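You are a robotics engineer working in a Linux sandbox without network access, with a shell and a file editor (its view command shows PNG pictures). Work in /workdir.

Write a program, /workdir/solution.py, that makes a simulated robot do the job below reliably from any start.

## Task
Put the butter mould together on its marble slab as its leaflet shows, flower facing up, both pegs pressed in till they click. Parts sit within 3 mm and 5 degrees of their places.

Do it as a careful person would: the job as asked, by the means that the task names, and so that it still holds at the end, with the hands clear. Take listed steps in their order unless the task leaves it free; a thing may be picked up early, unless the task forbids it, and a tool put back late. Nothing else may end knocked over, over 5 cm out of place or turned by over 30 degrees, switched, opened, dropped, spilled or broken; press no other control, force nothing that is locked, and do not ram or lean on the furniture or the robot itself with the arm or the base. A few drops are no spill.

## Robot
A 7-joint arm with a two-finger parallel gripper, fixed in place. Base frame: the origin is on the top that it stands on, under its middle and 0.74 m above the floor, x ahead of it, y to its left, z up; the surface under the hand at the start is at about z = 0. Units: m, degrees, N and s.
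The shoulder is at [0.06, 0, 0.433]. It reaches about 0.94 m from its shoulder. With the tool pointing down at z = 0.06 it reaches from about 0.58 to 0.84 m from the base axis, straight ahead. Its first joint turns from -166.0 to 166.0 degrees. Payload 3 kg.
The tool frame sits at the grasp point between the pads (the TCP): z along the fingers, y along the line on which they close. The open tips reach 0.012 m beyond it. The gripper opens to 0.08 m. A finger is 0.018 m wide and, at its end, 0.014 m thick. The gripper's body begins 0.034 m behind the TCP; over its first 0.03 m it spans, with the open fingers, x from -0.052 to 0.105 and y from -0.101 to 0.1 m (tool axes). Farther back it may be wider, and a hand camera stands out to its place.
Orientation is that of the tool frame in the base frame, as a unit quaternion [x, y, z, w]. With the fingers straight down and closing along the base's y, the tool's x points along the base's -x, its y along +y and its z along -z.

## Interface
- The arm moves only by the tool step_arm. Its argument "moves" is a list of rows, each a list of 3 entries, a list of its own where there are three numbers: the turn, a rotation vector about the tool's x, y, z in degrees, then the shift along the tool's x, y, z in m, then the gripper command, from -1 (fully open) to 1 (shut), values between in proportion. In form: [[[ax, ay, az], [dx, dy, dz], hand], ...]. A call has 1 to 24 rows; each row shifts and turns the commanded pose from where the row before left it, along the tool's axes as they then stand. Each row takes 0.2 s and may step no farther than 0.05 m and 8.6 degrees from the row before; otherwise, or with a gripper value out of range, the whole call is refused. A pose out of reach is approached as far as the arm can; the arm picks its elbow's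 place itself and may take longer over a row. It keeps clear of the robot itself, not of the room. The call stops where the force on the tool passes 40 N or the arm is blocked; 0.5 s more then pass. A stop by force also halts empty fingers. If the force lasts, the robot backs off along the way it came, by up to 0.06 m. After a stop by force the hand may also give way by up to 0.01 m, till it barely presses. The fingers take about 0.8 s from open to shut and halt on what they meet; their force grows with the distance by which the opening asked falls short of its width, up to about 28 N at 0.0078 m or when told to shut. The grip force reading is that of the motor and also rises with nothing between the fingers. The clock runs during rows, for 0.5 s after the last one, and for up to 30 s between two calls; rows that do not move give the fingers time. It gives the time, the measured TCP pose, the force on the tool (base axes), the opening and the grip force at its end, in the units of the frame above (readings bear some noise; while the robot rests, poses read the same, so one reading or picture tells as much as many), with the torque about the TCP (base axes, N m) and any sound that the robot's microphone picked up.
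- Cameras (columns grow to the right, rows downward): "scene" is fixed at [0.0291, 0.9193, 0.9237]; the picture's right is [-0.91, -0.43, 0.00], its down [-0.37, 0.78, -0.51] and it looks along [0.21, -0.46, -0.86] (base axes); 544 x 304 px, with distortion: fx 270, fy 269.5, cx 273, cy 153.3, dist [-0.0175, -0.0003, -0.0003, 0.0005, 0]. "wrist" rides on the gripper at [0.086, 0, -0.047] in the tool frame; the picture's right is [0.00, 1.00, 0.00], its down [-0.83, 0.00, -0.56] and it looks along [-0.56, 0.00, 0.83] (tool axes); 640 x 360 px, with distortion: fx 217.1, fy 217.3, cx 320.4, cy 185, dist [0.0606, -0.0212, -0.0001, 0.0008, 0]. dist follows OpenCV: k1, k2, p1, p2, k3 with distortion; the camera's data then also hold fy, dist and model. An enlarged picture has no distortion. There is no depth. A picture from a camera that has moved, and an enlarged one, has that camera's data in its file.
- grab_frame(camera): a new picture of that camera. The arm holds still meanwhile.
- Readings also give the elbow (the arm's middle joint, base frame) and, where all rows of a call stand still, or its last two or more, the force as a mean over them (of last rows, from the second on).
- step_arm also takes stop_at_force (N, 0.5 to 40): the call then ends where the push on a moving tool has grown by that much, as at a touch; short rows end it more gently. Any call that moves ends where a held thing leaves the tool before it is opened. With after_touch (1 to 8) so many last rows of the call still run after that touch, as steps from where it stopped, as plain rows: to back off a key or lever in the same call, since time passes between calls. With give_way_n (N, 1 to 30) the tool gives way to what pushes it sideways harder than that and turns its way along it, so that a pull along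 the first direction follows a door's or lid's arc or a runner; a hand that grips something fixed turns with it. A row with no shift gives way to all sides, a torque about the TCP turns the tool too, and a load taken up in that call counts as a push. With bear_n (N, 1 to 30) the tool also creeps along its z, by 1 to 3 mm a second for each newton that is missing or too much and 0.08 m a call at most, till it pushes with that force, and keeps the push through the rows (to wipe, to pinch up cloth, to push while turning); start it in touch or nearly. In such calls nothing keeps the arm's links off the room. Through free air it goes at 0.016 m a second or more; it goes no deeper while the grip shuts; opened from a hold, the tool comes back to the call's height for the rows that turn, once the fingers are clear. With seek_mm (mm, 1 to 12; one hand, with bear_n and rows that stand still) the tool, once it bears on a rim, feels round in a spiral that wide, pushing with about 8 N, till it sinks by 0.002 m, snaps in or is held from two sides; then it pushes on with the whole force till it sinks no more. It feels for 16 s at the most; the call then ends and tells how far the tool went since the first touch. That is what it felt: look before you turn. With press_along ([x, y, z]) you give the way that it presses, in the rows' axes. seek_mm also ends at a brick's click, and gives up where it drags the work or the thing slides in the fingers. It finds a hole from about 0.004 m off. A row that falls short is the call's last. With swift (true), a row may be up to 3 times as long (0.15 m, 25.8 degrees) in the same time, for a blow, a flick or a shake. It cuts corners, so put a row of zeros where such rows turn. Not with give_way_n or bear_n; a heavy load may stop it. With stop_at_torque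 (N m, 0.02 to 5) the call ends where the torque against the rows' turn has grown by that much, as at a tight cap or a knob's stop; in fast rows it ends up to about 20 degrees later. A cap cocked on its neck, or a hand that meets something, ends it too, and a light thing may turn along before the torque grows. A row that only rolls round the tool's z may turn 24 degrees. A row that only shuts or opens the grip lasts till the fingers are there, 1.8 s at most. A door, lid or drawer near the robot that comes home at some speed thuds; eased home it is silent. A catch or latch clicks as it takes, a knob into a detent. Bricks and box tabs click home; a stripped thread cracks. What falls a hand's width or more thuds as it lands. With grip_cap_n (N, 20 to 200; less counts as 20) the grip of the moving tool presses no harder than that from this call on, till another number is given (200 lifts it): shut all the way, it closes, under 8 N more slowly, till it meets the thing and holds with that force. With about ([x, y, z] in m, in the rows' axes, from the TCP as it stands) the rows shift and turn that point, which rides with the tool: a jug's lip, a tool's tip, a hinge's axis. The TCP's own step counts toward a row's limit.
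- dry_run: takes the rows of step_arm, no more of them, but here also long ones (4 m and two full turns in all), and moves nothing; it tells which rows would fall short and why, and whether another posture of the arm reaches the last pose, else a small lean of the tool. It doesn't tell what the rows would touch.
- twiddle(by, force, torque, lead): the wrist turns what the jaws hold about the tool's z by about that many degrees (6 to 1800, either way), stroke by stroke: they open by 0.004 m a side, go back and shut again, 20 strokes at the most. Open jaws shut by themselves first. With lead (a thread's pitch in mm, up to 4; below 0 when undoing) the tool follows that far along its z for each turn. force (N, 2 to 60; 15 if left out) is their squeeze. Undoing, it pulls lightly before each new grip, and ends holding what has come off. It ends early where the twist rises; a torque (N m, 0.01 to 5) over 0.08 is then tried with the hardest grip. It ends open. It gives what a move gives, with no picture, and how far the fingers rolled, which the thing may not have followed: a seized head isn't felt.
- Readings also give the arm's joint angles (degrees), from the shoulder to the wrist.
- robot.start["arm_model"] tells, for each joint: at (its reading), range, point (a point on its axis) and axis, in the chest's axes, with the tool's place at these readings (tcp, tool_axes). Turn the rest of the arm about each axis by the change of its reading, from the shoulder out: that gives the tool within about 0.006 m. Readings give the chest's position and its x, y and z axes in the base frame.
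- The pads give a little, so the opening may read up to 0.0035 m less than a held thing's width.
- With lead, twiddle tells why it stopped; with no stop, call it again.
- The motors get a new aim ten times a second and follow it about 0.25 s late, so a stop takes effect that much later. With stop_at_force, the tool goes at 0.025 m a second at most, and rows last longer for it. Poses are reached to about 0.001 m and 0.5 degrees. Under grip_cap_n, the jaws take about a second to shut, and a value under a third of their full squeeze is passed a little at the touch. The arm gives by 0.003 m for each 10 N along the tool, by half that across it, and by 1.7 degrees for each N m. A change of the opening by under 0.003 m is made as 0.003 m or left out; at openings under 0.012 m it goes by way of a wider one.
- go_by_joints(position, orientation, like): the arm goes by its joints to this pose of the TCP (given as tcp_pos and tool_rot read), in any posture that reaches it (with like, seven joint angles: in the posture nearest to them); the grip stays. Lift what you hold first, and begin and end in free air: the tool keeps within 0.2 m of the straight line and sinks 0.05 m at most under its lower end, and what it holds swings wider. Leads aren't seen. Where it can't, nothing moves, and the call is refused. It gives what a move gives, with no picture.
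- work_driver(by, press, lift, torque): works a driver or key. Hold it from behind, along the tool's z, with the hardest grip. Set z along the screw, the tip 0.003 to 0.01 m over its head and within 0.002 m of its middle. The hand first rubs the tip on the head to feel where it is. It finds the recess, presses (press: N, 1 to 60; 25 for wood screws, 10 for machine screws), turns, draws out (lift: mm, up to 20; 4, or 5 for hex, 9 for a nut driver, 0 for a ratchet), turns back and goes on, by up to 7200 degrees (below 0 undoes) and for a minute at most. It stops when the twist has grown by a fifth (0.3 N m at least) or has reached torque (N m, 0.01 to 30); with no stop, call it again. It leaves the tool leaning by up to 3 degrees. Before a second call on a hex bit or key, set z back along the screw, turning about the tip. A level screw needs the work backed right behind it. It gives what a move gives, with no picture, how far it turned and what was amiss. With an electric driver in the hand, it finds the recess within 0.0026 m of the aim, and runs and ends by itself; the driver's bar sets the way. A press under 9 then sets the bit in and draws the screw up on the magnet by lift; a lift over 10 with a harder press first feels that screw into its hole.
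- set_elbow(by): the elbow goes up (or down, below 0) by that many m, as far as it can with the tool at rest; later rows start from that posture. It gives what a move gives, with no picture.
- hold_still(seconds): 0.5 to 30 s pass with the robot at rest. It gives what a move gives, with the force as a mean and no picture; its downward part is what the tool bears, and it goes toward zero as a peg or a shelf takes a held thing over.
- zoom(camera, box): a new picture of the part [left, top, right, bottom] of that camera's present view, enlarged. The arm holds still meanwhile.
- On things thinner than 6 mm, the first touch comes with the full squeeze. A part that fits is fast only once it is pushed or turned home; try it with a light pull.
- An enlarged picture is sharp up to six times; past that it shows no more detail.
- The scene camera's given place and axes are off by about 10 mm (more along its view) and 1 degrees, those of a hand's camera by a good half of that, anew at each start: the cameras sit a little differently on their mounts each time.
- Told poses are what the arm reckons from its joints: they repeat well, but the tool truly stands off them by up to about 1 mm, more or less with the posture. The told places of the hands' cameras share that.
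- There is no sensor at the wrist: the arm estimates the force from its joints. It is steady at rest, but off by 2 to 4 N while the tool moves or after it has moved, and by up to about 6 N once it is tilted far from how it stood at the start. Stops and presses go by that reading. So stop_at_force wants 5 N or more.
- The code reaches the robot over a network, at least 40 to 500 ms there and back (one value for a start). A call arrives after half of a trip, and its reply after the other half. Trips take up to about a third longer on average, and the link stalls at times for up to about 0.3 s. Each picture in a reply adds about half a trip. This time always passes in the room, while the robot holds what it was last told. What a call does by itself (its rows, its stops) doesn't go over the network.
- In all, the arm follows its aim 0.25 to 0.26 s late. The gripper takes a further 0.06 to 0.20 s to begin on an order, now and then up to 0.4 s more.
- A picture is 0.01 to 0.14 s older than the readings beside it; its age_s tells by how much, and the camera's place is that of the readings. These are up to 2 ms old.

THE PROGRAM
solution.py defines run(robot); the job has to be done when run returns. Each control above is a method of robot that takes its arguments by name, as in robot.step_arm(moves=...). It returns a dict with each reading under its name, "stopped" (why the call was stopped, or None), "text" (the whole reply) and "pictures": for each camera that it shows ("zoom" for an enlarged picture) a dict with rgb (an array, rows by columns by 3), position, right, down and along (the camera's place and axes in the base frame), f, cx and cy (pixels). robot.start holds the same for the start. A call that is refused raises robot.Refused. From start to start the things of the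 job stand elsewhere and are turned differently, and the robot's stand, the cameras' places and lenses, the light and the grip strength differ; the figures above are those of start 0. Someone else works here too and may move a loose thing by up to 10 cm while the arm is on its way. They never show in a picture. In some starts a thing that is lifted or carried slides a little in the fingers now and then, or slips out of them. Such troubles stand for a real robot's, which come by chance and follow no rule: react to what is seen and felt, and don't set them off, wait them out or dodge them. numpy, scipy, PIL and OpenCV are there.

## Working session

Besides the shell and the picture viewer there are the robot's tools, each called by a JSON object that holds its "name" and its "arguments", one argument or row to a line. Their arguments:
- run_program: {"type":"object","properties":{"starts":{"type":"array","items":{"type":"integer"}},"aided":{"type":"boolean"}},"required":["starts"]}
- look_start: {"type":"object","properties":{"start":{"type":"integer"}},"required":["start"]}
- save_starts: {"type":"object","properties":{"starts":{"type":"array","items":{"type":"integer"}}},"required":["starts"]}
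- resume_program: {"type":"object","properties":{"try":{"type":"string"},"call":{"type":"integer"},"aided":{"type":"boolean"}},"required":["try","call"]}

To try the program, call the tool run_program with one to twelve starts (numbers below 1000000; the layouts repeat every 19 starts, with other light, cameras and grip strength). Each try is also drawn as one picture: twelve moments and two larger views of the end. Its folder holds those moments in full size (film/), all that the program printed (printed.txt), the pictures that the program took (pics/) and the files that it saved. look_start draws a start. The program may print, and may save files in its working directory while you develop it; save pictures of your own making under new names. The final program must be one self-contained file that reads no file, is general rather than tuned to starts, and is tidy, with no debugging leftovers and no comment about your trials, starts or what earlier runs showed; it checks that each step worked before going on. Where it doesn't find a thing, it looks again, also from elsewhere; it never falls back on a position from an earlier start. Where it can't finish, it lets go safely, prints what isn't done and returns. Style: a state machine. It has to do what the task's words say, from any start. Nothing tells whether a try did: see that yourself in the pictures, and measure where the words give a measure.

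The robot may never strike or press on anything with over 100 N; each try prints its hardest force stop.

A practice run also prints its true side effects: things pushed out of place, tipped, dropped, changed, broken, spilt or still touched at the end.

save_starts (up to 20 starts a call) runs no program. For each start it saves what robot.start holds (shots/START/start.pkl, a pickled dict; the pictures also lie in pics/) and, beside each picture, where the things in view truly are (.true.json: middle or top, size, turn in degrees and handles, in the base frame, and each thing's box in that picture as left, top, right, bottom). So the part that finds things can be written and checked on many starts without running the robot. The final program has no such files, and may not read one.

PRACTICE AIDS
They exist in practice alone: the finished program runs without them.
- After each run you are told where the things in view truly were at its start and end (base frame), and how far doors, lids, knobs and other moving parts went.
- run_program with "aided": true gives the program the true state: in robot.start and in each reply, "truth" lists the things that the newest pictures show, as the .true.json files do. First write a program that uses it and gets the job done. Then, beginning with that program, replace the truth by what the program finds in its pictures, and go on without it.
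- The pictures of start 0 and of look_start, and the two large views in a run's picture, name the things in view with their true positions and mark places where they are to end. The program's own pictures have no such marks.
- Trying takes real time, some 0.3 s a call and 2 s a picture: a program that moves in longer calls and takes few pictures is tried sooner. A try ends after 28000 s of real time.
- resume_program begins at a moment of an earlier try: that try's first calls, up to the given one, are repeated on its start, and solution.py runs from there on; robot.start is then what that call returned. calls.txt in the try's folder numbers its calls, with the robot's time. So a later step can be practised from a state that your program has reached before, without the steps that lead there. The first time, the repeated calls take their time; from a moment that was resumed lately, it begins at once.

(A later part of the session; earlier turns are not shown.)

```bash
cd /workdir; ls; wc -l src/*; cat mk.sh; cat src/a_base.py src/b_shapes.py
```

```text
bak
data
dev
mk.sh
mont.py
pics
runs
shots
show_true.py
solution.py
src
start0
   252 src/a_base.py
   262 src/b_shapes.py
   114 src/c_arm.py
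   295 src/d_vision.py
   145 src/d_vision_find.py
   104 src/e_route.py
   223 src/f_scene.py
   190 src/g_plan.py
   479 src/h_job.py
  2064 total
#!/bin/bash
# mk.sh dev | final
cd /workdir
if [ "$1" = final ]; then cat src/*.py > solution.py; else cat src/*.py dev/tail.py > solution.py; fi
python -c "import ast;ast.parse(open('solution.py').read())" && wc -l solution.py
"""Puts the butter mould together on its marble slab, in the order of its leaflet.

Lengths are in mm, angles in degrees, forces in N. A pose is a 4 x 4 matrix. A part's own frame has
its origin in the middle of its foot, x along its length and z up.
"""
import itertools
import math
import time
from contextlib import suppress
from dataclasses import dataclass
from functools import cache, cached_property

import cv2
import numpy as np
from scipy.optimize import least_squares
from scipy.sparse.csgraph import dijkstra
from scipy.spatial import ConvexHull
from scipy.spatial.transform import Rotation

X, Y, Z = np.eye(3)


class Trouble(Exception):
    """A step did not work out; the text says how."""


class NoWay(Trouble):
    """The arm cannot get to a pose."""


class Stuck(Trouble):
    """Something is wrong at the mould."""


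class SlabLost(Trouble):
    """The pictures do not show the slab where it should be."""


class Upset(Trouble):
    """Things near the hand may have moved."""


class Slipped(Upset):
    """The part has left the fingers."""


# ---------------------------------------------------------------------------------------- poses

def shift(x=0., y=0., z=0.):
    pose = np.eye(4)
    pose[:3, 3] = x, y, z
    return pose


def spin(vector):
    """The turn by a rotation vector in degrees."""
    pose = np.eye(4)
    pose[:3, :3] = cv2.Rodrigues(np.radians(np.asarray(vector, float)))[0]
    return pose


def inverse(pose):
    back = np.eye(4)
    back[:3, :3] = pose[:3, :3].T
    back[:3, 3] = -pose[:3, 3] @ pose[:3, :3]
    return back


def carry(pose, points):
    """Points moved by a pose, or by each of a stack of poses."""
    moved = np.asarray(points, float) @ np.swapaxes(pose[..., :3, :3], -1, -2)
    return moved + (pose[:3, 3] if pose.ndim == 2 else pose[:, None, :3, 3])


def placed(pose, position):
    """The same orientation at another position."""
    pose = pose.copy()
    pose[:3, 3] = position
    return pose


def turn_of(pose):
    return Rotation.from_matrix(pose[:3, :3]).as_rotvec(degrees=True)


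def apart(a, b):
    """The distance and the angle between two poses."""
    step = inverse(a) @ b
    return np.linalg.norm(step[:3, 3]), np.linalg.norm(turn_of(step))


def between(a, b, share):
    return placed(a @ spin(share * turn_of(inverse(a) @ b)), a[:3, 3] + share * (b[:3, 3] - a[:3, 3]))


def unit(vectors):
    vectors = np.asarray(vectors, float)
    return vectors / (np.linalg.norm(vectors, axis=-1, keepdims=True) + 1e-12)


def grid(*spans):
    return np.array(list(itertools.product(*spans)), float)


def wrapped(angle):
    return (angle + 180) % 360 - 180


def heading(vector):
    return math.degrees(math.atan2(vector[1], vector[0]))


def towards(angle):
    return np.array([math.cos(math.radians(angle)), math.sin(math.radians(angle)), 0.])


def slant(direction):
    """The angle between a direction and straight up."""
    return math.degrees(math.acos(np.clip(direction[2], -1, 1)))


def level(pose):
    """The pose flat on the table that has the same place and heading."""
    return shift(*pose[:2, 3]) @ spin(heading(pose[:3, 0]) * Z)


def swing(start, end):
    """The rotation vector of the shortest turn from one direction to another."""
    axis = np.cross(start, end)
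    return unit(axis) * math.degrees(math.atan2(np.linalg.norm(axis), start @ end))


def hand_pose(position, yaw, pitch=0.):
    """Fingers down, camera on the side opposite to the yaw; a positive pitch raises the camera."""
    return shift(*position) @ spin(yaw * Z) @ spin((180 + pitch) * Y)


# ----------------------------------------------------------------------------------- kinematics

SHOULDER = np.array([60., 0., 433.])
UPPER_ARM = np.array([82.5, 0., 316.])
FOREARM = np.array([-82.5, 0., 384.])
WRIST_TO_TCP = np.array([-88., 0., 207.])
JOINTS = (SHOULDER, 2), (0 * Z, 1), (0 * Z, 2), (UPPER_ARM, 1), (FOREARM, 2), (0 * Z, 1), (WRIST_TO_TCP, 2)
JOINT_LOW = np.array([-164., -99., -164., 30., -164., -33., -209.])
JOINT_HIGH = np.array([164., 99., 164., 174., 164., 179., 119.])

# Points of the robot that it keeps away from its own column and shoulder.
FOREARM_KNOBS = np.array([(0., 0., 0.), (0., 80., 0.), (0., 60., -110.), (0., 0., -230.)])
HAND_KNOBS = np.array([(0., 77., -65.), (0., -73., -65.), (83., 0., -55.), (0., 0., -65.)])
NECK_KNOBS = grid([0], [0], (-100, -140, -180, -215))
GLIDE_STEP = 15.


def azimuth(position):
    return heading(np.asarray(position)[:2] - SHOULDER[:2])


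def turns(axis, angles):
    """A stack of rotation matrices about the y (1) or z (2) axis."""
    c, s = np.cos(np.radians(angles)), np.sin(np.radians(angles))
    i, j = (axis + 1) % 3, (axis + 2) % 3
    stack = np.zeros(np.shape(angles) + (3, 3))
    stack[..., axis, axis] = 1
    stack[..., i, i], stack[..., i, j], stack[..., j, i], stack[..., j, j] = c, -s, s, c
    return stack


def link_frames(joints):
    """The poses of the seven links for rows of joint angles; the last three are forearm, wrist and tool."""
    frames = [np.eye(4)]
    for (offset, axis), angles in zip(JOINTS, joints.T):
        step = np.tile(shift(*offset), (len(joints), 1, 1))
        step[:, :3, :3] = turns(axis, angles)
        frames.append(frames[-1] @ step)
    return frames[1:]


def awkwardness(joints):
    """For rows of joint angles, how near the arm is to its limits and to itself: under 1 is easy."""
    _, shoulder, _, elbow, forearm, _, tool = (shift(*-SHOULDER) @ frames for frames in link_frames(joints))
    room = np.minimum(joints - JOINT_LOW, JOINT_HIGH - joints) / [20, 20, 20, 10, 20, 15, 20]
    elbow_out = np.abs((elbow[:, :3, 3] * unit(np.cross(forearm[:, :3, 3], Z))).sum(1))
    hand, neck = carry(tool, HAND_KNOBS), carry(tool, NECK_KNOBS)
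    axle = shoulder[:, None, :3, 1]
    neck -= axle * np.clip((neck * axle).sum(2, keepdims=True), -70, 70)
    gaps = np.column_stack([np.linalg.norm(carry(forearm, FOREARM_KNOBS)[..., :2], axis=2).min(1) - 120,
                            (np.linalg.norm(hand[..., :2], axis=2) - np.interp(hand[..., 2], (-210, -150), (132, 116))).min(1) * 3,
                            np.linalg.norm(neck, axis=2).min(1) - 135])
    cost = (2 * np.clip(1 - room, 0, None) ** 2).sum(1) + (1.5 * np.clip(1 - gaps / 30, 0, None) ** 2).sum(1)
    cost += (elbow_out / 130) ** 2 + (joints[:, 2] / 55) ** 2 + (joints[:, 4] / 125) ** 2
    return np.where((room.min(1) > .15) & (gaps.min(1) > 0) & (elbow_out < 220) & (elbow[:, 2, 3] > 0), cost, np.inf)


def postures(pose):
    """Sets of joint angles that reach a tool pose and how awkward they are, the easiest first."""
    q7, flipped = grid(np.arange(JOINT_LOW[6] + 3, JOINT_HIGH[6] - 2, 2.), (0, 1)).T
    wrist = pose[:3, :3] @ turns(2, -q7)
    span = pose[:3, 3] - wrist @ WRIST_TO_TCP - SHOULDER
    a, b = np.linalg.norm(UPPER_ARM), np.linalg.norm(FOREARM)
    bend = ((span ** 2).sum(1) - a * a - b * b) / (2 * a * b)
    q4 = np.degrees(np.arccos(np.clip(bend, -1, 1)) + math.acos(UPPER_ARM @ FOREARM / (a * b)))
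    from_forearm = turns(1, -q4) @ UPPER_ARM + FOREARM
    from_wrist = np.einsum('nji,nj->ni', wrist, span)
    sine = -from_wrist[:, 1] / from_forearm[:, 0]
    q5 = np.degrees(np.arcsin(np.clip(sine, -1, 1)))
    q5 = np.where(flipped, wrapped(180 - q5), q5)
    q6 = wrapped(np.degrees(np.arctan2(from_forearm[:, 0] * np.cos(np.radians(q5)), from_forearm[:, 2])
                            - np.arctan2(from_wrist[:, 0], from_wrist[:, 2])))
    upper = wrist @ turns(1, -q6) @ turns(2, -q5) @ turns(1, -q4)
    side = np.sign(upper[:, 0, 2] * span[:, 0] + upper[:, 1, 2] * span[:, 1])
    q1 = np.degrees(np.arctan2(side * upper[:, 1, 2], side * upper[:, 0, 2]))
    q2 = side * np.degrees(np.arccos(np.clip(upper[:, 2, 2], -1, 1)))
    q3 = np.degrees(np.arctan2(side * upper[:, 2, 1], -side * upper[:, 2, 0]))
    joints = np.stack([q1, q2, q3, q4, q5, q6, q7], 1)[(np.abs(bend) < 1) & (np.abs(sine) < 1)]
    costs = awkwardness(joints)
    order = costs.argsort()[:np.isfinite(costs).sum()]
    return joints[order], costs[order]


def glide(joints, way):
    """From rows of joint angles, the postures that follow as the tool is shifted straight by a vector.

    The robot turns its joints as little as it can. With each posture comes its awkwardness, which here
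    includes joints that have to race, as that makes the tool stray from its line.
    """
    count = max(1, round(np.linalg.norm(way) / GLIDE_STEP))
    step = np.append(way, [0, 0, 0]) / 1e3 / count

    def rates(joints):
        frames = link_frames(joints)
        axes = np.stack([frame[:, :3, axis] for frame, (_, axis) in zip(frames, JOINTS)], 1)
        levers = np.stack([(frames[-1] - frame)[:, :3, 3] for frame in frames], 1) / 1e3
        return np.degrees(np.linalg.pinv(np.concatenate([np.cross(axes, levers), axes], 2).transpose(0, 2, 1)) @ step)

    path = [joints]
    for _ in range(count):
        path.append(path[-1] + rates(path[-1] + rates(path[-1]) / 2))
    pace = np.linalg.norm(np.diff(path, axis=0), axis=2) / max(np.linalg.norm(way) / count, 1)
    costs = awkwardness(np.concatenate(path[1:])).reshape(pace.shape) + np.where(pace < 2.5, (pace / .75) ** 2, np.inf)
    return np.array(path[1:]), costs


def posture(pose, ways=()):
    """The easiest joint angles for a tool pose, those at the ends of some straight ways from it, and their cost."""
    joints, costs = postures(pose)
    if not len(joints):
        return None, np.inf
    choice = np.unique(np.geomspace(1, len(joints), 14).astype(int)) - 1
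    glides = [glide(joints[choice], way) for way in ways]
    costs = np.max([costs[choice], *(on_the_way.max(0) for _, on_the_way in glides)], 0)
    return np.array([joints[choice], *(path[-1] for path, _ in glides)])[:, costs.argmin()], costs.min()


# ---------------------------------------------------------------------------------------- boxes

@dataclass
class Boxes:
    """Boxes in space, each with a pose and three half sizes."""
    poses: np.ndarray
    halves: np.ndarray

    @staticmethod
    def around(corner_sets):
        low = np.array([corners.min(0) for corners in corner_sets])
        high = np.array([corners.max(0) for corners in corner_sets])
        return Boxes(np.array([shift(*middle) for middle in (low + high) / 2]), (high - low) / 2)

    def __add__(self, other):
        return Boxes(np.concatenate([self.poses, other.poses]), np.concatenate([self.halves, other.halves]))

    def moved(self, pose):
        return Boxes(pose @ self.poses, self.halves)

    def planes(self):
        normals = np.concatenate([self.poses[:, :3, :3], -self.poses[:, :3, :3]], 2).transpose(0, 2, 1)
        depths = np.einsum('nkj,nj->nk', normals, self.poses[:, :3, 3]) + np.tile(self.halves, 2)
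        return np.concatenate([normals, -depths[..., None]], 2)

    def clearance(self, carriers, others, limit=30.):
        """For each pose that carries these boxes, the gap to the other boxes, told up to a limit."""
        poses = carriers[:, None] @ self.poses
        extent = (np.abs(poses[..., :3, :3]) * self.halves[:, None]).sum(-1)
        other_extent = (np.abs(others.poses[:, :3, :3]) * others.halves[:, None]).sum(-1)
        near = np.ones(poses.shape[:2] + (len(others.poses),), bool)
        for axis in range(3):
            near &= (np.abs(poses[..., axis, 3, None] - others.poses[:, axis, 3])
                     < extent[..., axis, None] + other_extent[:, axis] + limit)
        carrier, own, other = np.nonzero(near)
        a, b = poses[carrier, own], others.poses[other]
        turn = a[:, :3, :3].transpose(0, 2, 1) @ b[:, :3, :3]
        offset = np.einsum('nji,nj->ni', a[:, :3, :3], b[:, :3, 3] - a[:, :3, 3])
        edges = turn.transpose(0, 2, 1)
        axes = np.concatenate([np.broadcast_to(np.eye(3), edges.shape), edges]
                              + [unit(np.cross(axis, edges) + 1e-6) for axis in (X, Y, Z)], 1)
        gap = (np.abs(axes @ offset[..., None]) - np.abs(axes) @ self.halves[own, :, None]
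               - np.abs(axes @ turn) @ others.halves[other, :, None])
        least = np.full(len(carriers), limit)
        np.minimum.at(least, carrier, gap[..., 0].max(1, initial=-np.inf))
        return least


def block(x, y, z, chamfer=0.):
    """The corners of a box with a chamfered top; x and y are half widths or spans."""
    x, y = (sorted(span) if np.ndim(span) else (-span, span) for span in (x, y))
    levels = (0, z[0]), (0, z[1] - chamfer), (chamfer, z[1])
    return np.array([(a, b, height) for inset, height in levels
                     for a in (x[0] + inset, x[1] - inset) for b in (y[0] + inset, y[1] - inset)], float)


def pillar(radius, z):
    """Boxes that together make an upright eight-sided prism."""
    plank = Boxes.around([block(radius, radius * math.tan(math.pi / 8), z)])
    return sum((plank.moved(spin(angle * Z)) for angle in (45, 90, 135)), plank)


def lathe(*profile, x=0., y=0.):
    """The corners of a round, convex body with this profile of (radius, height)."""
    return np.array([radius * towards(angle) + (x, y, height)
                     for radius, height in profile for angle in range(9, 360, 18)])


def mirrored(*bodies, axis=X):
    return [corners * (1 - flip * axis) for corners in bodies for flip in (0, 2)]


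# --------------------------------------------------------------------------------------- shapes

def spaced(points, count):
    """An even choice of at most so many points."""
    return points[np.random.default_rng(0).permutation(len(points))[:count]]


class Shape:
    """A kind of thing: convex bodies, the lines drawn on them, and how it may be taken and put.

    Gates are the heights over its place at which a part is about to pass something closely; drops are
    the heights at which it may be let go.
    """

    def __init__(self, name, colour, bodies, drawing=(), symmetry=2, reversible=False, pinches=(), gates=(), drops=(0.,)):
        self.name, self.colour, self.pinches, self.gates, self.drops = name, colour, pinches, gates, drops
        self.round = symmetry > 2
        self.corners = np.concatenate(bodies)
        ends = [np.eye(4), shift(z=self.corners[:, 2].max()) @ spin(180 * X)][:1 + reversible]
        self.symmetries = np.array([spin(360 / symmetry * i * Z) @ end for end in ends for i in range(symmetry)])
        self.boxes = Boxes.around(bodies)
        hulls = [ConvexHull(corners) for corners in bodies]
        self.planes = [np.unique(hull.equations.round(6), axis=0) for hull in hulls]
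        self.size = np.ptp(self.corners, axis=0)
        self.volume = sum(hull.volume for hull in hulls)
        self.sample_volume()
        self.sample_edges(hulls, drawing)

    def depth(self, points):
        """How far points are outside the shape; inside it is below 0."""
        return np.min([(points @ planes[:, :3].T + planes[:, 3]).max(-1) for planes in self.planes], 0)

    def sample_volume(self):
        rind = max(4., self.size.max() / 25)
        low, high = self.corners.min(0) - 2.5 * rind, self.corners.max(0) + 2.5 * rind
        points = np.random.default_rng(0).uniform(low, high, (12000, 3))
        depth = self.depth(points)
        self.centre = (self.symmetries @ np.append(points[depth < 0].mean(0), 1)).mean(0)[:3]
        self.core = points[depth < -1][:100]
        self.rind = points[(depth > rind) & (depth < 2.5 * rind)]

    def sample_edges(self, hulls, drawing):
        """Points along all edges. A sharp edge shows as a line, any other only as a silhouette."""
        lines = [(loop[i - 1], loop[i], Z, Z, (True, False, 0)) for loop in drawing for i in range(len(loop))]
        for hull in hulls:
            turned = len(hull.points) > 24
            for face, neighbours in enumerate(hull.neighbors):
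                for other in neighbours[neighbours > face]:
                    normals = hull.equations[[face, other], :3]
                    fold = normals[0] @ normals[1]
                    if fold < .9999:
                        ends = hull.points[np.intersect1d(hull.simplices[face], hull.simplices[other])]
                        lines.append((*ends, *normals, (fold < .4 or not turned, True, turned)))
        start, end, first, second, kind = np.array(lines, float).transpose(1, 0, 2)
        self.pitch = max(.8, self.size.max() / 200)
        counts = np.maximum(1, np.linalg.norm(end - start, axis=1) / self.pitch).astype(int)
        line = np.repeat(np.arange(len(lines)), counts)
        share = np.concatenate([(np.arange(count) + .5) / count for count in counts])
        points = start[line] + share[:, None] * (end - start)[line]
        along, first, second = unit(end - start)[line], first[line], second[line]
        sharp, folded, turned = kind[line].T > 0
        buried = sum(self.depth(points + .15 * (a * first + b * np.cross(along, first))) < 0
                     for a, b, _ in map(towards, np.arange(22.5, 360, 45)))
        keep = (buried < 8) & ~(sharp & folded & (np.abs(buried - 4) <= turned))
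        self.points, self.along, self.sharp = points[keep], along[keep], sharp[keep]
        self.normals = np.stack([first, second], 1)[keep]
        self.rank = np.arange(keep.sum()) * .618034 % 1

    @cache
    def stances(self, tipping=0.):
        """The poses in which it rests on a level top at the origin and may be tipped so far, the upright one first."""
        planes = np.unique(ConvexHull(self.corners).equations.round(5), axis=0)
        ups, poses = [], []
        for plane in planes[planes[:, 2].argsort()]:
            up = -plane[:3]
            pose = spin(swing(up, Z) if up[2] > -.999 else 180 * X)
            pose[:3, 3] = -(pose[:3, :3] @ self.centre) * (1, 1, 0) - plane[3] * Z
            spread = max(.4, carry(pose, self.centre)[2] * math.radians(tipping))
            under = carry(inverse(pose), [spread * towards(angle) for angle in range(0, 360, 90)])
            alike = [abs(up[2] - other[2]) < .02 if self.round else (self.symmetries[:, :3, :3] @ up @ other).max() > .98
                     for other in ups]
            if (under @ planes[:, :3].T + planes[:, 3]).max() < .02 and not any(alike):
                ups.append(up)
                poses.append(pose)
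        return poses


@dataclass
class Pinch:
    """A way of taking a part: the line on which the jaws close, the width there, the places for the TCP."""
    axis: np.ndarray
    width: float
    places: np.ndarray


def disc(radius, x, y, z):
    return lathe((radius, z), x=x, y=y)


def all_round(width, heights):
    return [Pinch(towards(angle), width, carry(spin(angle * Z), grid([0], both_ways(0, 4.5, 8), heights)))
            for angle in range(0, 180, 30)]


def both_ways(*values):
    return sorted({sign * value for value in values for sign in (1, -1)})


SLAB = Shape(
    'slab', 'white',
    [block(110, 65, (0, 16)), block(54.4, 27.5, (16, 20)), *mirrored(block(110, (40.3, 65), (16, 24), 1), axis=Y),
     *mirrored(block((100.4, 110), 40.3, (16, 24), 1), block((54.4, 100.4), 27.5, (16, 24), 1))],
    mirrored(disc(4.4, 82, 0, 24)))
PRINT = Shape(
    'flower print', 'wood', [block(54, 27, (0, 14))],
    [disc(4.2, 0, 0, 14), *(disc(3.85, *11.1 * towards(angle)[:2], 14) for angle in range(0, 360, 45)),
     *(disc(3.6, x, y, 14) for x in both_ways(24.4, 32.9, 41.4) for y in (-5.75, 5.75)),
     grid((-49.7, 49.7), (-22.7, 22.7), [14])[[0, 1, 3, 2]]],
    pinches=[Pinch(Y, 54, grid(both_ways(0, 15, 30, 40, 46), [0], (-3, 7, 14, 17.5, 19.5))),
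             Pinch(Z, 14, grid(both_ways(0, 20, 42), both_ways(0, 15), [7]))],
    gates=(12,), drops=(0, 2))
LONG_BOARD = Shape(
    'long board', 'wood',
    [block(54.6, 6, (0, 78), 1),
     *mirrored(block((54.6, 65.4), (-2, 6), (0, 78)), block((65.4, 100), 6, (0, 68)),
               block((65.4, 72.6), 6, (68, 78), 1), block((91.4, 100), 6, (68, 78), 1))],
    symmetry=1,
    pinches=[Pinch(Y, 12, np.concatenate([grid(both_ways(0, 15, 30, 42), [0], (12, 66)),
                                          grid(both_ways(86), [0], (12, 39, 58))])),
             Pinch(Z, 78, grid(both_ways(0, 20, 40), both_ways(0, 8, 11), [39]))],
    gates=(25, 12))
SHORT_BOARD = Shape(
    'short board', 'wood', [block(31.5, 5, (0, 70), 1.2)], reversible=True,
    pinches=[Pinch(Y, 10, grid(both_ways(0, 10, 20), [0], (12, 35, 58, 64))),
             Pinch(X, 63, grid([0], both_ways(0, 9, 12), (12, 35, 58))),
             Pinch(Z, 70, grid(both_ways(0, 20), both_ways(0, 9, 12), [35]))],
    gates=(76,))
YOKE = Shape(
    'yoke', 'wood', [block(53.75, 9, (12, 28)), *mirrored(block((40.2, 53.75), 9, (0, 12)))],
    [disc(4.5, 0, 0, 28)],
    pinches=[Pinch(Y, 18, grid(both_ways(0, 15, 30, 44), [0], (14, 22, 28, 31, 33))),
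             Pinch(Z, 16, grid(both_ways(0, 24), both_ways(0, 5, 8), [20]))],
    gates=(28,), drops=(0, 3.5, 5.5))
PEG = Shape(
    'peg', 'wood',
    [lathe((2.5, 0), (4, 1.5), (4, 84)), lathe((9, 84), (9, 96)), lathe((9, 96), (10.5, 99), (10.5, 102.5), (8.5, 105))],
    symmetry=12, pinches=all_round(18, [89]), gates=(90,), drops=(9, 12, 16))
PLUNGER = Shape(
    'plunger', 'wood',
    [block(54, 27, (0, 14)), lathe((12, 14), (9, 27)), lathe((9, 27), (9, 56)),
     lathe((9, 56), (13, 65), (13, 89), (10, 92))],
    pinches=all_round(26, (76, 80)), gates=(68,))
TRAY = Shape('tray', 'blue', [block(115, 95, (0, 8), 1)])
RAILS = Shape('rails', 'blue', mirrored(block(100, (7, 11), (0, 10)), axis=Y))
HOLDER = Shape('peg holder', 'blue', [lathe((8.5, 0), (8.5, 25))])
LEAFLET = Shape('leaflet', 'white', [np.concatenate([grid((-210, 210), (-96, 96), [0]), grid((-210, 210), [55], [264])])], symmetry=1)
LEAFLET.boxes = (Boxes.around([block(212, 4, (0, 305))]).moved(shift(y=-96) @ spin(-29.8 * X))
                 + Boxes.around([block(210, (0, 96), (0, 160))]))

# The steps of the leaflet: the parts of each step and their places on the slab.
STEPS = [
    (PRINT, [shift(0, 0, 20)]),
    (LONG_BOARD, [half @ shift(0, 33.9, 16) for half in SLAB.symmetries]),
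    (SHORT_BOARD, [half @ shift(60, 0, 24) @ spin(90 * Z) for half in SLAB.symmetries]),
    (YOKE, [half @ shift(82, 0, 72) @ spin(90 * Z) for half in SLAB.symmetries]),
    (PEG, [half @ shift(82, 0, 16) for half in SLAB.symmetries]),
    (PLUNGER, [shift(0, 0, 34)]),
]


@dataclass(eq=False)
class Thing:
    shape: Shape
    pose: np.ndarray
    support: float = 0.
    slack: bool = False

    @property
    def centre(self):
        return carry(self.pose, self.shape.centre)

    @property
    def boxes(self):
        return self.shape.boxes.moved(self.pose)

    @property
    def surroundings(self):
        return carry(self.pose, 1.2 * self.shape.corners - .2 * self.shape.centre)
```

```bash
cd /workdir; cat src/h_job.py | head -420
```

```text
# ------------------------------------------------------------------------------------------ job

MOST_SETBACKS = 30
SEEN = .5
PLACE_TOLERANCE = np.array([2.5, 3.])
# For each try at putting a part in, how far the aim is shifted along the camera's sight and across it.
NUDGES = (0, 0), (0, 0), (1.1, 0), (-1.1, 0), (0, .9), (0, -.9)


class Job:
    """The state machine. Each state is a method that returns the next state."""

    def __init__(self, robot):
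        self.robot, self.arm, self.eye, self.scene = robot, Arm(robot), Eye(), Scene()
        self.random = np.random.default_rng(0)
        self.wide = View(robot.start['pictures']['wrist'], fingers(self.arm.opening), self.eye)
        self.views, self.leads, self.shunned = [], [], []
        self.transfer, self.calibrated, self.setbacks, self.sweeps, self.tries = None, False, 0, 0, 0

    def run(self):
        state = self.survey
        while state and self.setbacks < MOST_SETBACKS:
            try:
                state = state()
            except (Trouble, self.robot.Refused, ValueError, IndexError) as trouble:
                print(f'{state.__name__}: {trouble}')
                self.setbacks += 1
                state = self.recover(trouble)
        self.wind_up()

    def recover(self, trouble):
        """The state that gets the job going again."""
        if isinstance(trouble, SlabLost) or not self.calibrated:
            return self.survey
        if self.transfer and not isinstance(trouble, Slipped):
            self.shunned.append((self.transfer.goal if self.arm.loaded else self.transfer.part).pose @ self.transfer.hold)
        if isinstance(trouble, Upset):
            self.leads = [self.arm.pose[:3, 3]]
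            at_mould = self.scene.filled and np.linalg.norm((self.leads[0] - self.scene.slab.centre)[:2]) < 180
            return self.inspect if at_mould else self.choose
        return self.inspect if isinstance(trouble, Stuck) else self.choose

    def wind_up(self):
        """Sets down what may still be in the fingers, takes the hand clear and tells what is not done."""
        arm = self.arm
        if arm.loaded:
            with suppress(Trouble, self.robot.Refused):
                part = self.held[0]
                goals = rest_goals(self.scene, part)
                self.transfer = plan_transfer(part, goals, [], self.scene.obstacles(), [], self.transfer) or self.transfer
                if not self.transfer.goal.place:
                    self.go(self.above_goal(30))
        with suppress(Trouble, self.robot.Refused):
            if arm.loaded:
                arm.feel_to(shift(z=-arm.pose[2, 3]) @ arm.pose, 7)
                self.let_go()
            arm.move(shift(z=max(0, 240 - arm.aim[2, 3])) @ arm.aim)
        for place in self.scene.empty:
            print(f'not done: a {place.shape.name} is not in its place')
        for place in self.scene.unpressed:
            print(f'not done: a {place.shape.name} is not pressed home')

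    # ------------------------------------------------------------------------- moving and looking

    @property
    def held(self):
        """The part in the fingers, as a list of one or none."""
        return [Thing(self.transfer.part.shape, self.arm.pose @ inverse(self.transfer.hold))] if self.arm.loaded else []

    def with_held(self, boxes):
        """Some boxes of the tool together with those of the part that it holds."""
        return sum((part.boxes.moved(inverse(self.arm.pose)) for part in self.held), boxes)

    @property
    def hand(self):
        return self.with_held(hand_boxes(self.arm.opening))

    def go(self, tool, *ways):
        """Rises till the hand is clear, goes over by the joints and comes down to the end of the first way from a pose.

        The arm then stands so that it can go straight to that pose, and on by any of the ways.
        """
        arm, hand, obstacles = self.arm, self.hand, self.scene.obstacles()
        stations, cost = posture(tool, ways)
        if np.isinf(cost):
            raise NoWay('a pose is out of reach')
        goal, last = (shift(*ways[0]) @ tool, stations[1]) if ways else (tool, stations[0])
        for room in (MARGIN, MARGIN, 2 * MARGIN, 3 * MARGIN):
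            with suppress(NoWay):
                arm.move(lifted(arm.aim, arm.joints, hand, obstacles, room)[0])
            with suppress(NoWay):
                for joints in route(arm.joints, lifted(goal, last, hand, obstacles, room)[1], hand, obstacles, self.random):
                    arm.take_posture(joints)
                return arm.move(goal)
        raise NoWay('there is no clear way for the arm')

    def picture(self, points=None, show_held=False):
        """A picture of the hand's camera at rest, enlarged round some points if they are given."""
        time.sleep(.35)
        if points is None:
            picture = self.robot.grab_frame(camera='wrist')['pictures']['wrist']
        else:
            picture = self.robot.zoom(camera='wrist', box=self.wide.box_round(points, self.arm.pose))['pictures']['zoom']
        in_the_way = fingers(self.arm.opening)
        view = View(picture, in_the_way if show_held else self.with_held(in_the_way), self.eye)
        self.arm.pose = view.tool
        return view

    def look_from(self, poses, points=None):
        views = []
        for pose in poses:
            with suppress(NoWay):
                self.go(pose)
                views.append(self.picture(points))
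        if not views:
            raise NoWay('there is no place to look from')
        return views

    def look_round(self, spot, radius, distances):
        """Enlarged pictures of the surroundings of a spot, from several sides."""
        rim = np.array([spot + radius * towards(angle) for angle in range(0, 360, 30)])
        obstacles = sum(self.scene.fences, self.scene.obstacles())
        return self.look_from(viewpoints(spot, distances, self.arm.joints, self.hand, obstacles, self.random), rim)

    def sweep(self):
        """Wide pictures from high over the table, from other places each time."""
        self.sweeps += 1
        angles = np.arange(-84, 85, 28) + 14 * (self.sweeps % 3 - 1)
        stops = zip(angles, itertools.cycle([(380, 30), (540, 25)][::(-1) ** self.sweeps]))
        poses = [hand_pose(SHOULDER * (1, 1, 0) + reach * towards(angle) + 400 * Z, angle, pitch) for angle, (reach, pitch) in stops]
        self.views = self.look_from(poses[::-1] if azimuth(self.arm.pose[:3, 3]) > 0 else poses)

    # ------------------------------------------------------------------------------------ finding

    def survey(self):
        """Looks over the whole table for the slab."""
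        self.sweep()
        self.scene.find_slab(self.views)
        return self.inspect if self.calibrated else self.calibrate

    def calibrate(self):
        """Learns from the slab how the camera truly sits, and maps the table."""
        scene, slab = self.scene, self.scene.slab
        near = self.look_round(slab.centre, 150, (440, 440, 440))
        self.eye.mount = np.eye(4)
        self.eye.mount, slab.pose = first_mount(slab, near, [])
        if self.eye.calibrate(slab, near, [], (4, 2.5)) > SEEN * .7:
            scene.find_fixtures(self.views + near)
            scene.map_table(self.views)
            near += self.look_round(slab.centre, 130, (280, 280, 200))
            self.calibrated = self.eye.calibrate(slab, near + self.views, scene.around(), (3, 2, 1.5)) > SEEN
        if not self.calibrated:
            raise SlabLost('the slab does not fit its pictures')
        self.leads = scene.wood_spots(self.views)
        return self.search

    def search(self):
        """Looks closely at the next place that may hold missing parts."""
        scene = self.scene
        if not self.leads:
            self.setbacks += 4
            self.sweep()
            scene.find_fixtures(self.views)
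            self.leads = scene.wood_spots(self.views)
        if not self.leads:
            raise Trouble(f'no {scene.missing[0].name} was found')
        spot = self.leads.pop(0) * (1, 1, 0) + 40 * Z
        scene.find_parts(self.look_round(spot, 190, (360, 360, 360)), spot, thorough=self.setbacks > 0)
        if not scene.missing:
            self.leads = []
        return self.search if scene.missing and (self.leads or self.sweeps < 2) else self.choose

    # ------------------------------------------------------------------------------------- taking

    def candidates(self):
        """The parts of which one has to be moved next: what lies on the slab, else those of the present step."""
        scene = self.scene
        return self.held or scene.uncovered(scene.litter or [part for part in scene.loose if part.shape is scene.empty[0].shape])

    def goals_for(self, part):
        """A part goes to the mould if it is its turn and nothing lies in the way there; else it is put aside."""
        scene = self.scene
        if part.shape is scene.empty[0].shape and all(other is part for other in scene.litter):
            return seat_goals(scene, scene.next_places)
        return rest_goals(scene, part)

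    def plan(self, parts, aside=()):
        """The easiest transfer of one of these parts, as if some others were not there. None if there is no way."""
        scene, plans, held = self.scene, [], self.transfer if self.arm.loaded else None
        for regrip, part in itertools.product((False, True), parts):
            goals = self.goals_for(part)
            if goals and not (regrip and (not goals[0].place or any(plan.cost < 8 for plan in plans))):
                rests = rest_goals(scene, part) if regrip else []
                plans += filter(None, [plan_transfer(part, goals, rests, scene.obstacles(part, *aside), self.shunned, held)])
        return min(plans, key=lambda plan: plan.cost, default=None)

    def choose(self):
        """Plans how to bring a part to its place for the next step of the leaflet."""
        scene, loaded = self.scene, self.arm.loaded
        if scene.unpressed and not loaded:
            return self.press
        if not scene.empty:
            return self.inspect
        if not loaded and (self.leads or not self.candidates()):
            return self.search
        transfer, self.tries = self.plan(self.candidates()), 0
        if not transfer and not loaded:
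            return self.make_room
        if not transfer:
            self.setbacks += 4
            raise NoWay(f'there is no way to bring the {self.transfer.part.shape.name} to its place')
        self.transfer = transfer
        return self.bring if loaded else self.approach

    def make_room(self):
        """For a part that cannot be taken, plans to put a neighbour aside or to drag the part to a better place."""
        scene, parts = self.scene, self.candidates()
        self.setbacks += 1
        for count, part in itertools.product(range(4), parts):
            aside = sorted(scene.loose, key=lambda other: np.linalg.norm(other.centre - part.centre))[1:1 + count]
            drag = plan_drag(part, self.goals_for(part), scene.obstacles(part, *aside), self.shunned)
            if drag and not aside:
                self.transfer = drag
                return self.approach
            if aside and (drag or self.plan([part], aside)):
                self.transfer = self.plan(aside[-1:]) or self.plan(aside)
                if self.transfer:
                    return self.approach
        self.setbacks += 3
        self.leads, self.transfer = [part.centre for part in parts], None
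        raise NoWay(f'there is no way to take the {parts[0].shape.name}')

    def approach(self):
        """Goes up to the part and checks that it still stands as it did."""
        scene, transfer, part = self.scene, self.transfer, self.transfer.part
        tool = part.pose @ transfer.hold
        self.arm.set_jaws(transfer.width + TAKING_SPARE)
        if transfer.width:
            self.go(tool, *ways_off(tool, 50)[::-1])
        else:
            self.go(tool, 40 * Z, (transfer.goal.pose - part.pose)[:3, 3])
        views = [self.picture(part.surroundings)]
        found, fit = examine(part, views, scene.things(part), np.array([4, 4, 1, 1, 1, 3]))
        found = settled(found, views, scene.things(part))
        if fit.support < SEEN or max(misfit(part.shape, found.pose, part.pose)) > 6:
            scene.loose.remove(part)
            self.leads.insert(0, part.centre)
            raise Trouble(f'the {part.shape.name} is not where it was')
        part.pose = found.pose
        return self.grip if transfer.width else self.drag

    def drag(self):
        """Bears on the part with the shut fingertips and draws it along."""
        arm, transfer, part = self.arm, self.transfer, self.transfer.part
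        tool = part.pose @ transfer.hold
        self.leads = [transfer.goal.pose[:3, 3]]
        arm.set_jaws(0)
        arm.move(shift(z=15) @ tool)
        arm.feel_to(shift(z=-5) @ tool, 6, 2)
        arm.aim = arm.pose
        arm.follow([shift(*(transfer.goal.pose - part.pose)[:2, 3]) @ arm.aim], 5, bear_n=9, press_along=(-arm.aim[2, :3]).tolist())
        arm.move(shift(z=40) @ arm.pose)
        return self.search

    def grip(self):
        arm, transfer = self.arm, self.transfer
        part, tool = transfer.part, transfer.part.pose @ transfer.hold
        arm.move(tool @ shift(z=-STAND_OFF))
        if not arm.reaches(tool):
            raise NoWay(f'the {part.shape.name} is out of reach')
        if arm.feel_to(tool, 9, 5) < 3:
            arm.set_jaws(0)
            arm.loaded = abs(arm.opening + .6 - transfer.width) < 3.5
        if not arm.loaded:
            arm.set_jaws(transfer.width + TAKING_SPARE)
            arm.move(tool @ shift(z=-STAND_OFF), 15)
            self.leads = [part.centre]
            raise Trouble(f'the fingers did not close squarely on the {part.shape.name}')
        self.scene.loose.remove(part)
        return self.bring

    # ------------------------------------------------------------------------------------ placing

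    def above_goal(self, height):
        """The pose of the tool that holds the part so high over its goal."""
        tool = self.transfer.goal.pose @ self.transfer.hold
        across = unit(tool[:3, 1] * (1, 1, 0))
        return shift(*np.dot(NUDGES[self.tries], [np.cross(across, Z), across]) + height * Z) @ tool

    def bring(self):
        goal = self.transfer.goal
        self.go(self.above_goal(0), *ways_off(self.above_goal(0), goal.hover + 15))
        if not self.arm.reaches(self.above_goal(0)):
            raise NoWay(f'the place for the {self.transfer.part.shape.name} is out of reach')
        return self.align if goal.place else self.put_down

    def measure(self):
        """Finds how the part sits in the fingers and where the mould stands; tells the doubt about the latter.

        A long board goes into the slab itself, so for it the play of the other parts must not count.
        """
        scene, transfer, part = self.scene, self.transfer, self.held[0]
        both = np.concatenate([carry(pose, part.shape.corners) for pose in (part.pose, scene.in_place(transfer.goal.place).pose)])
        views = [self.picture(None, True), self.picture(both, True)]
        part, turn = self.held[0], 4 if part.shape is PLUNGER else .7
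        for doubt in ((3, 1, 3, .7, 4, turn), (9, 1, 9, 1.5, 12, turn)):
            in_hand = locate([part], views, scene.things(), self.arm.pose, np.array(doubt))
            if in_hand.support > SEEN + .1:
                break
        if in_hand.support < SEEN * .7:
            raise Trouble(f'the {part.shape.name} cannot be made out in the fingers')
        part.pose = in_hand.motion @ part.pose
        if part.shape is PEG:
            part = leaned(part, self.picture(part.pose[None, :3, 3], True))
        transfer.hold = inverse(part.pose) @ self.arm.pose
        for view in views:
            view.hand += Boxes(part.boxes.poses, part.boxes.halves + 3)
        seat, scene.slab.pose = inverse(scene.slab.pose) @ transfer.goal.pose, level(scene.slab.pose)
        mould = scene.mould()
        for other in mould[1:]:
            other.slack = part.shape is LONG_BOARD
        fit = locate(mould, views, scene.around(), shift(*scene.slab.centre), np.array([2, 2, 1.5, .2, .2, .5]))
        if fit.support < SEEN:
            raise Stuck('the mould does not look as it should')
        scene.slab.pose = fit.motion @ scene.slab.pose
        transfer.goal.pose = scene.slab.pose @ seat
        return fit.doubt[:2].max()

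    def look_past(self):
        """Measures from one side, where the part in the fingers does not hide the ends of the slab."""
        arm, here = self.arm, self.arm.aim
        sides = np.array([shift(*way * unit(here[:3, 1] * (1, 1, 0))) @ here for way in (50, -50)])
        for pose, room in zip(sides, self.hand.clearance(sides, self.scene.obstacles())):
            if room > 6 and arm.reaches(pose):
                arm.move(pose, 12)
                self.measure()
                return arm.move(here, 12)

    def align(self):
        """Brings the part down to the rim of its place, gate by gate, by looking at both."""
        arm, transfer, gates = self.arm, self.transfer, self.transfer.goal.gates
        for look in range(3 + 2 * len(gates)):
            before = transfer.hold
            doubt = self.measure()
            if max(apart(before, transfer.hold)) > 7:
                self.setbacks += 1
                return self.choose
            if doubt > .15 and not look:
                self.look_past()
            gate = self.above_goal(gates[0])
            if np.linalg.norm((gate - arm.pose)[:3, 3] * (1, 1, .3)) < .7 + .12 * look and apart(arm.pose, gate)[1] < .8:
                gates.pop(0)
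                if not gates:
                    break
            arm.feel_to(self.above_goal(gates[0]), 9, 5)
        return self.insert

    def insert(self):
        """Lowers the part into its place. A peg needs a firm push once it is in its hole."""
        arm, goal = self.arm, self.transfer.goal
        if goal.place.shape is PEG:
            entered = arm.feel_to(self.above_goal(goal.hover - 25), 8) < 4 and arm.feel_to(self.above_goal(-2), 30) < 20
        else:
            beyond, slack = (0, 1) if goal.drop else (1.5, 4)
            end = self.above_goal(-beyond)
            entered = arm.feel_to(end, 9) < slack or not arm.stopped
            if not entered:
                arm.aim = arm.pose
                entered = arm.feel_to(shift(z=end[2, 3] - arm.pose[2, 3]) @ arm.pose, 9) < slack or not arm.stopped
        if entered:
            return self.release
        arm.follow([self.above_goal(goal.hover)], 10)
        self.tries = (self.tries + 1) % len(NUDGES)
        if self.tries:
            return self.align
        self.setbacks += 1
        raise Stuck(f'the {goal.place.shape.name} does not go into its place')

    def let_go(self):
        """Opens the jaws as wide as there is room for, and draws them back."""
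        arm, width = self.arm, self.transfer.width
        arm.loaded = False
        way, obstacles = np.array([arm.pose @ shift(z=-back) for back in (0, 20, 40)]), self.scene.obstacles()
        openings = [opening for opening in np.minimum(width + np.array([36, 27, 18]), FULL_OPENING)
                    if fingers(opening).clearance(way, obstacles).min() > 3]
        arm.set_jaws(max(openings, default=width + LEAVING_SPARE))
        with suppress(NoWay):
            arm.follow([arm.aim @ shift(z=-STAND_OFF)], 12)

    def put_down(self):
        """Sets the part on the table, to be taken anew."""
        self.arm.feel_to(self.above_goal(-10), 7)
        self.scene.loose += self.held
        self.let_go()
        return self.choose

    def release(self):
        place = self.transfer.goal.place
        self.let_go()
        self.scene.filled.append(place)
        if place.shape is PEG:
            self.scene.unpressed.append(place)
            return self.press
        return self.verify

    def press(self):
        """Presses a peg in with the shut fingertips till it clicks."""
        arm, scene, place = self.arm, self.scene, self.scene.unpressed[0]
        arm.set_jaws(0)
        if arm.opening > 3:
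            arm.set_jaws(FULL_OPENING / 2)
            raise Upset('something was still between the fingers')
        tool = fingertips_on(carry(scene.in_place(place).pose, PEG.size * Z), scene.obstacles())
        if tool is None:
            self.setbacks += 4
            raise Stuck('the fingertips cannot get to the peg')
        self.go(tool, 32 * Z)
        clicks = arm.clicks
```

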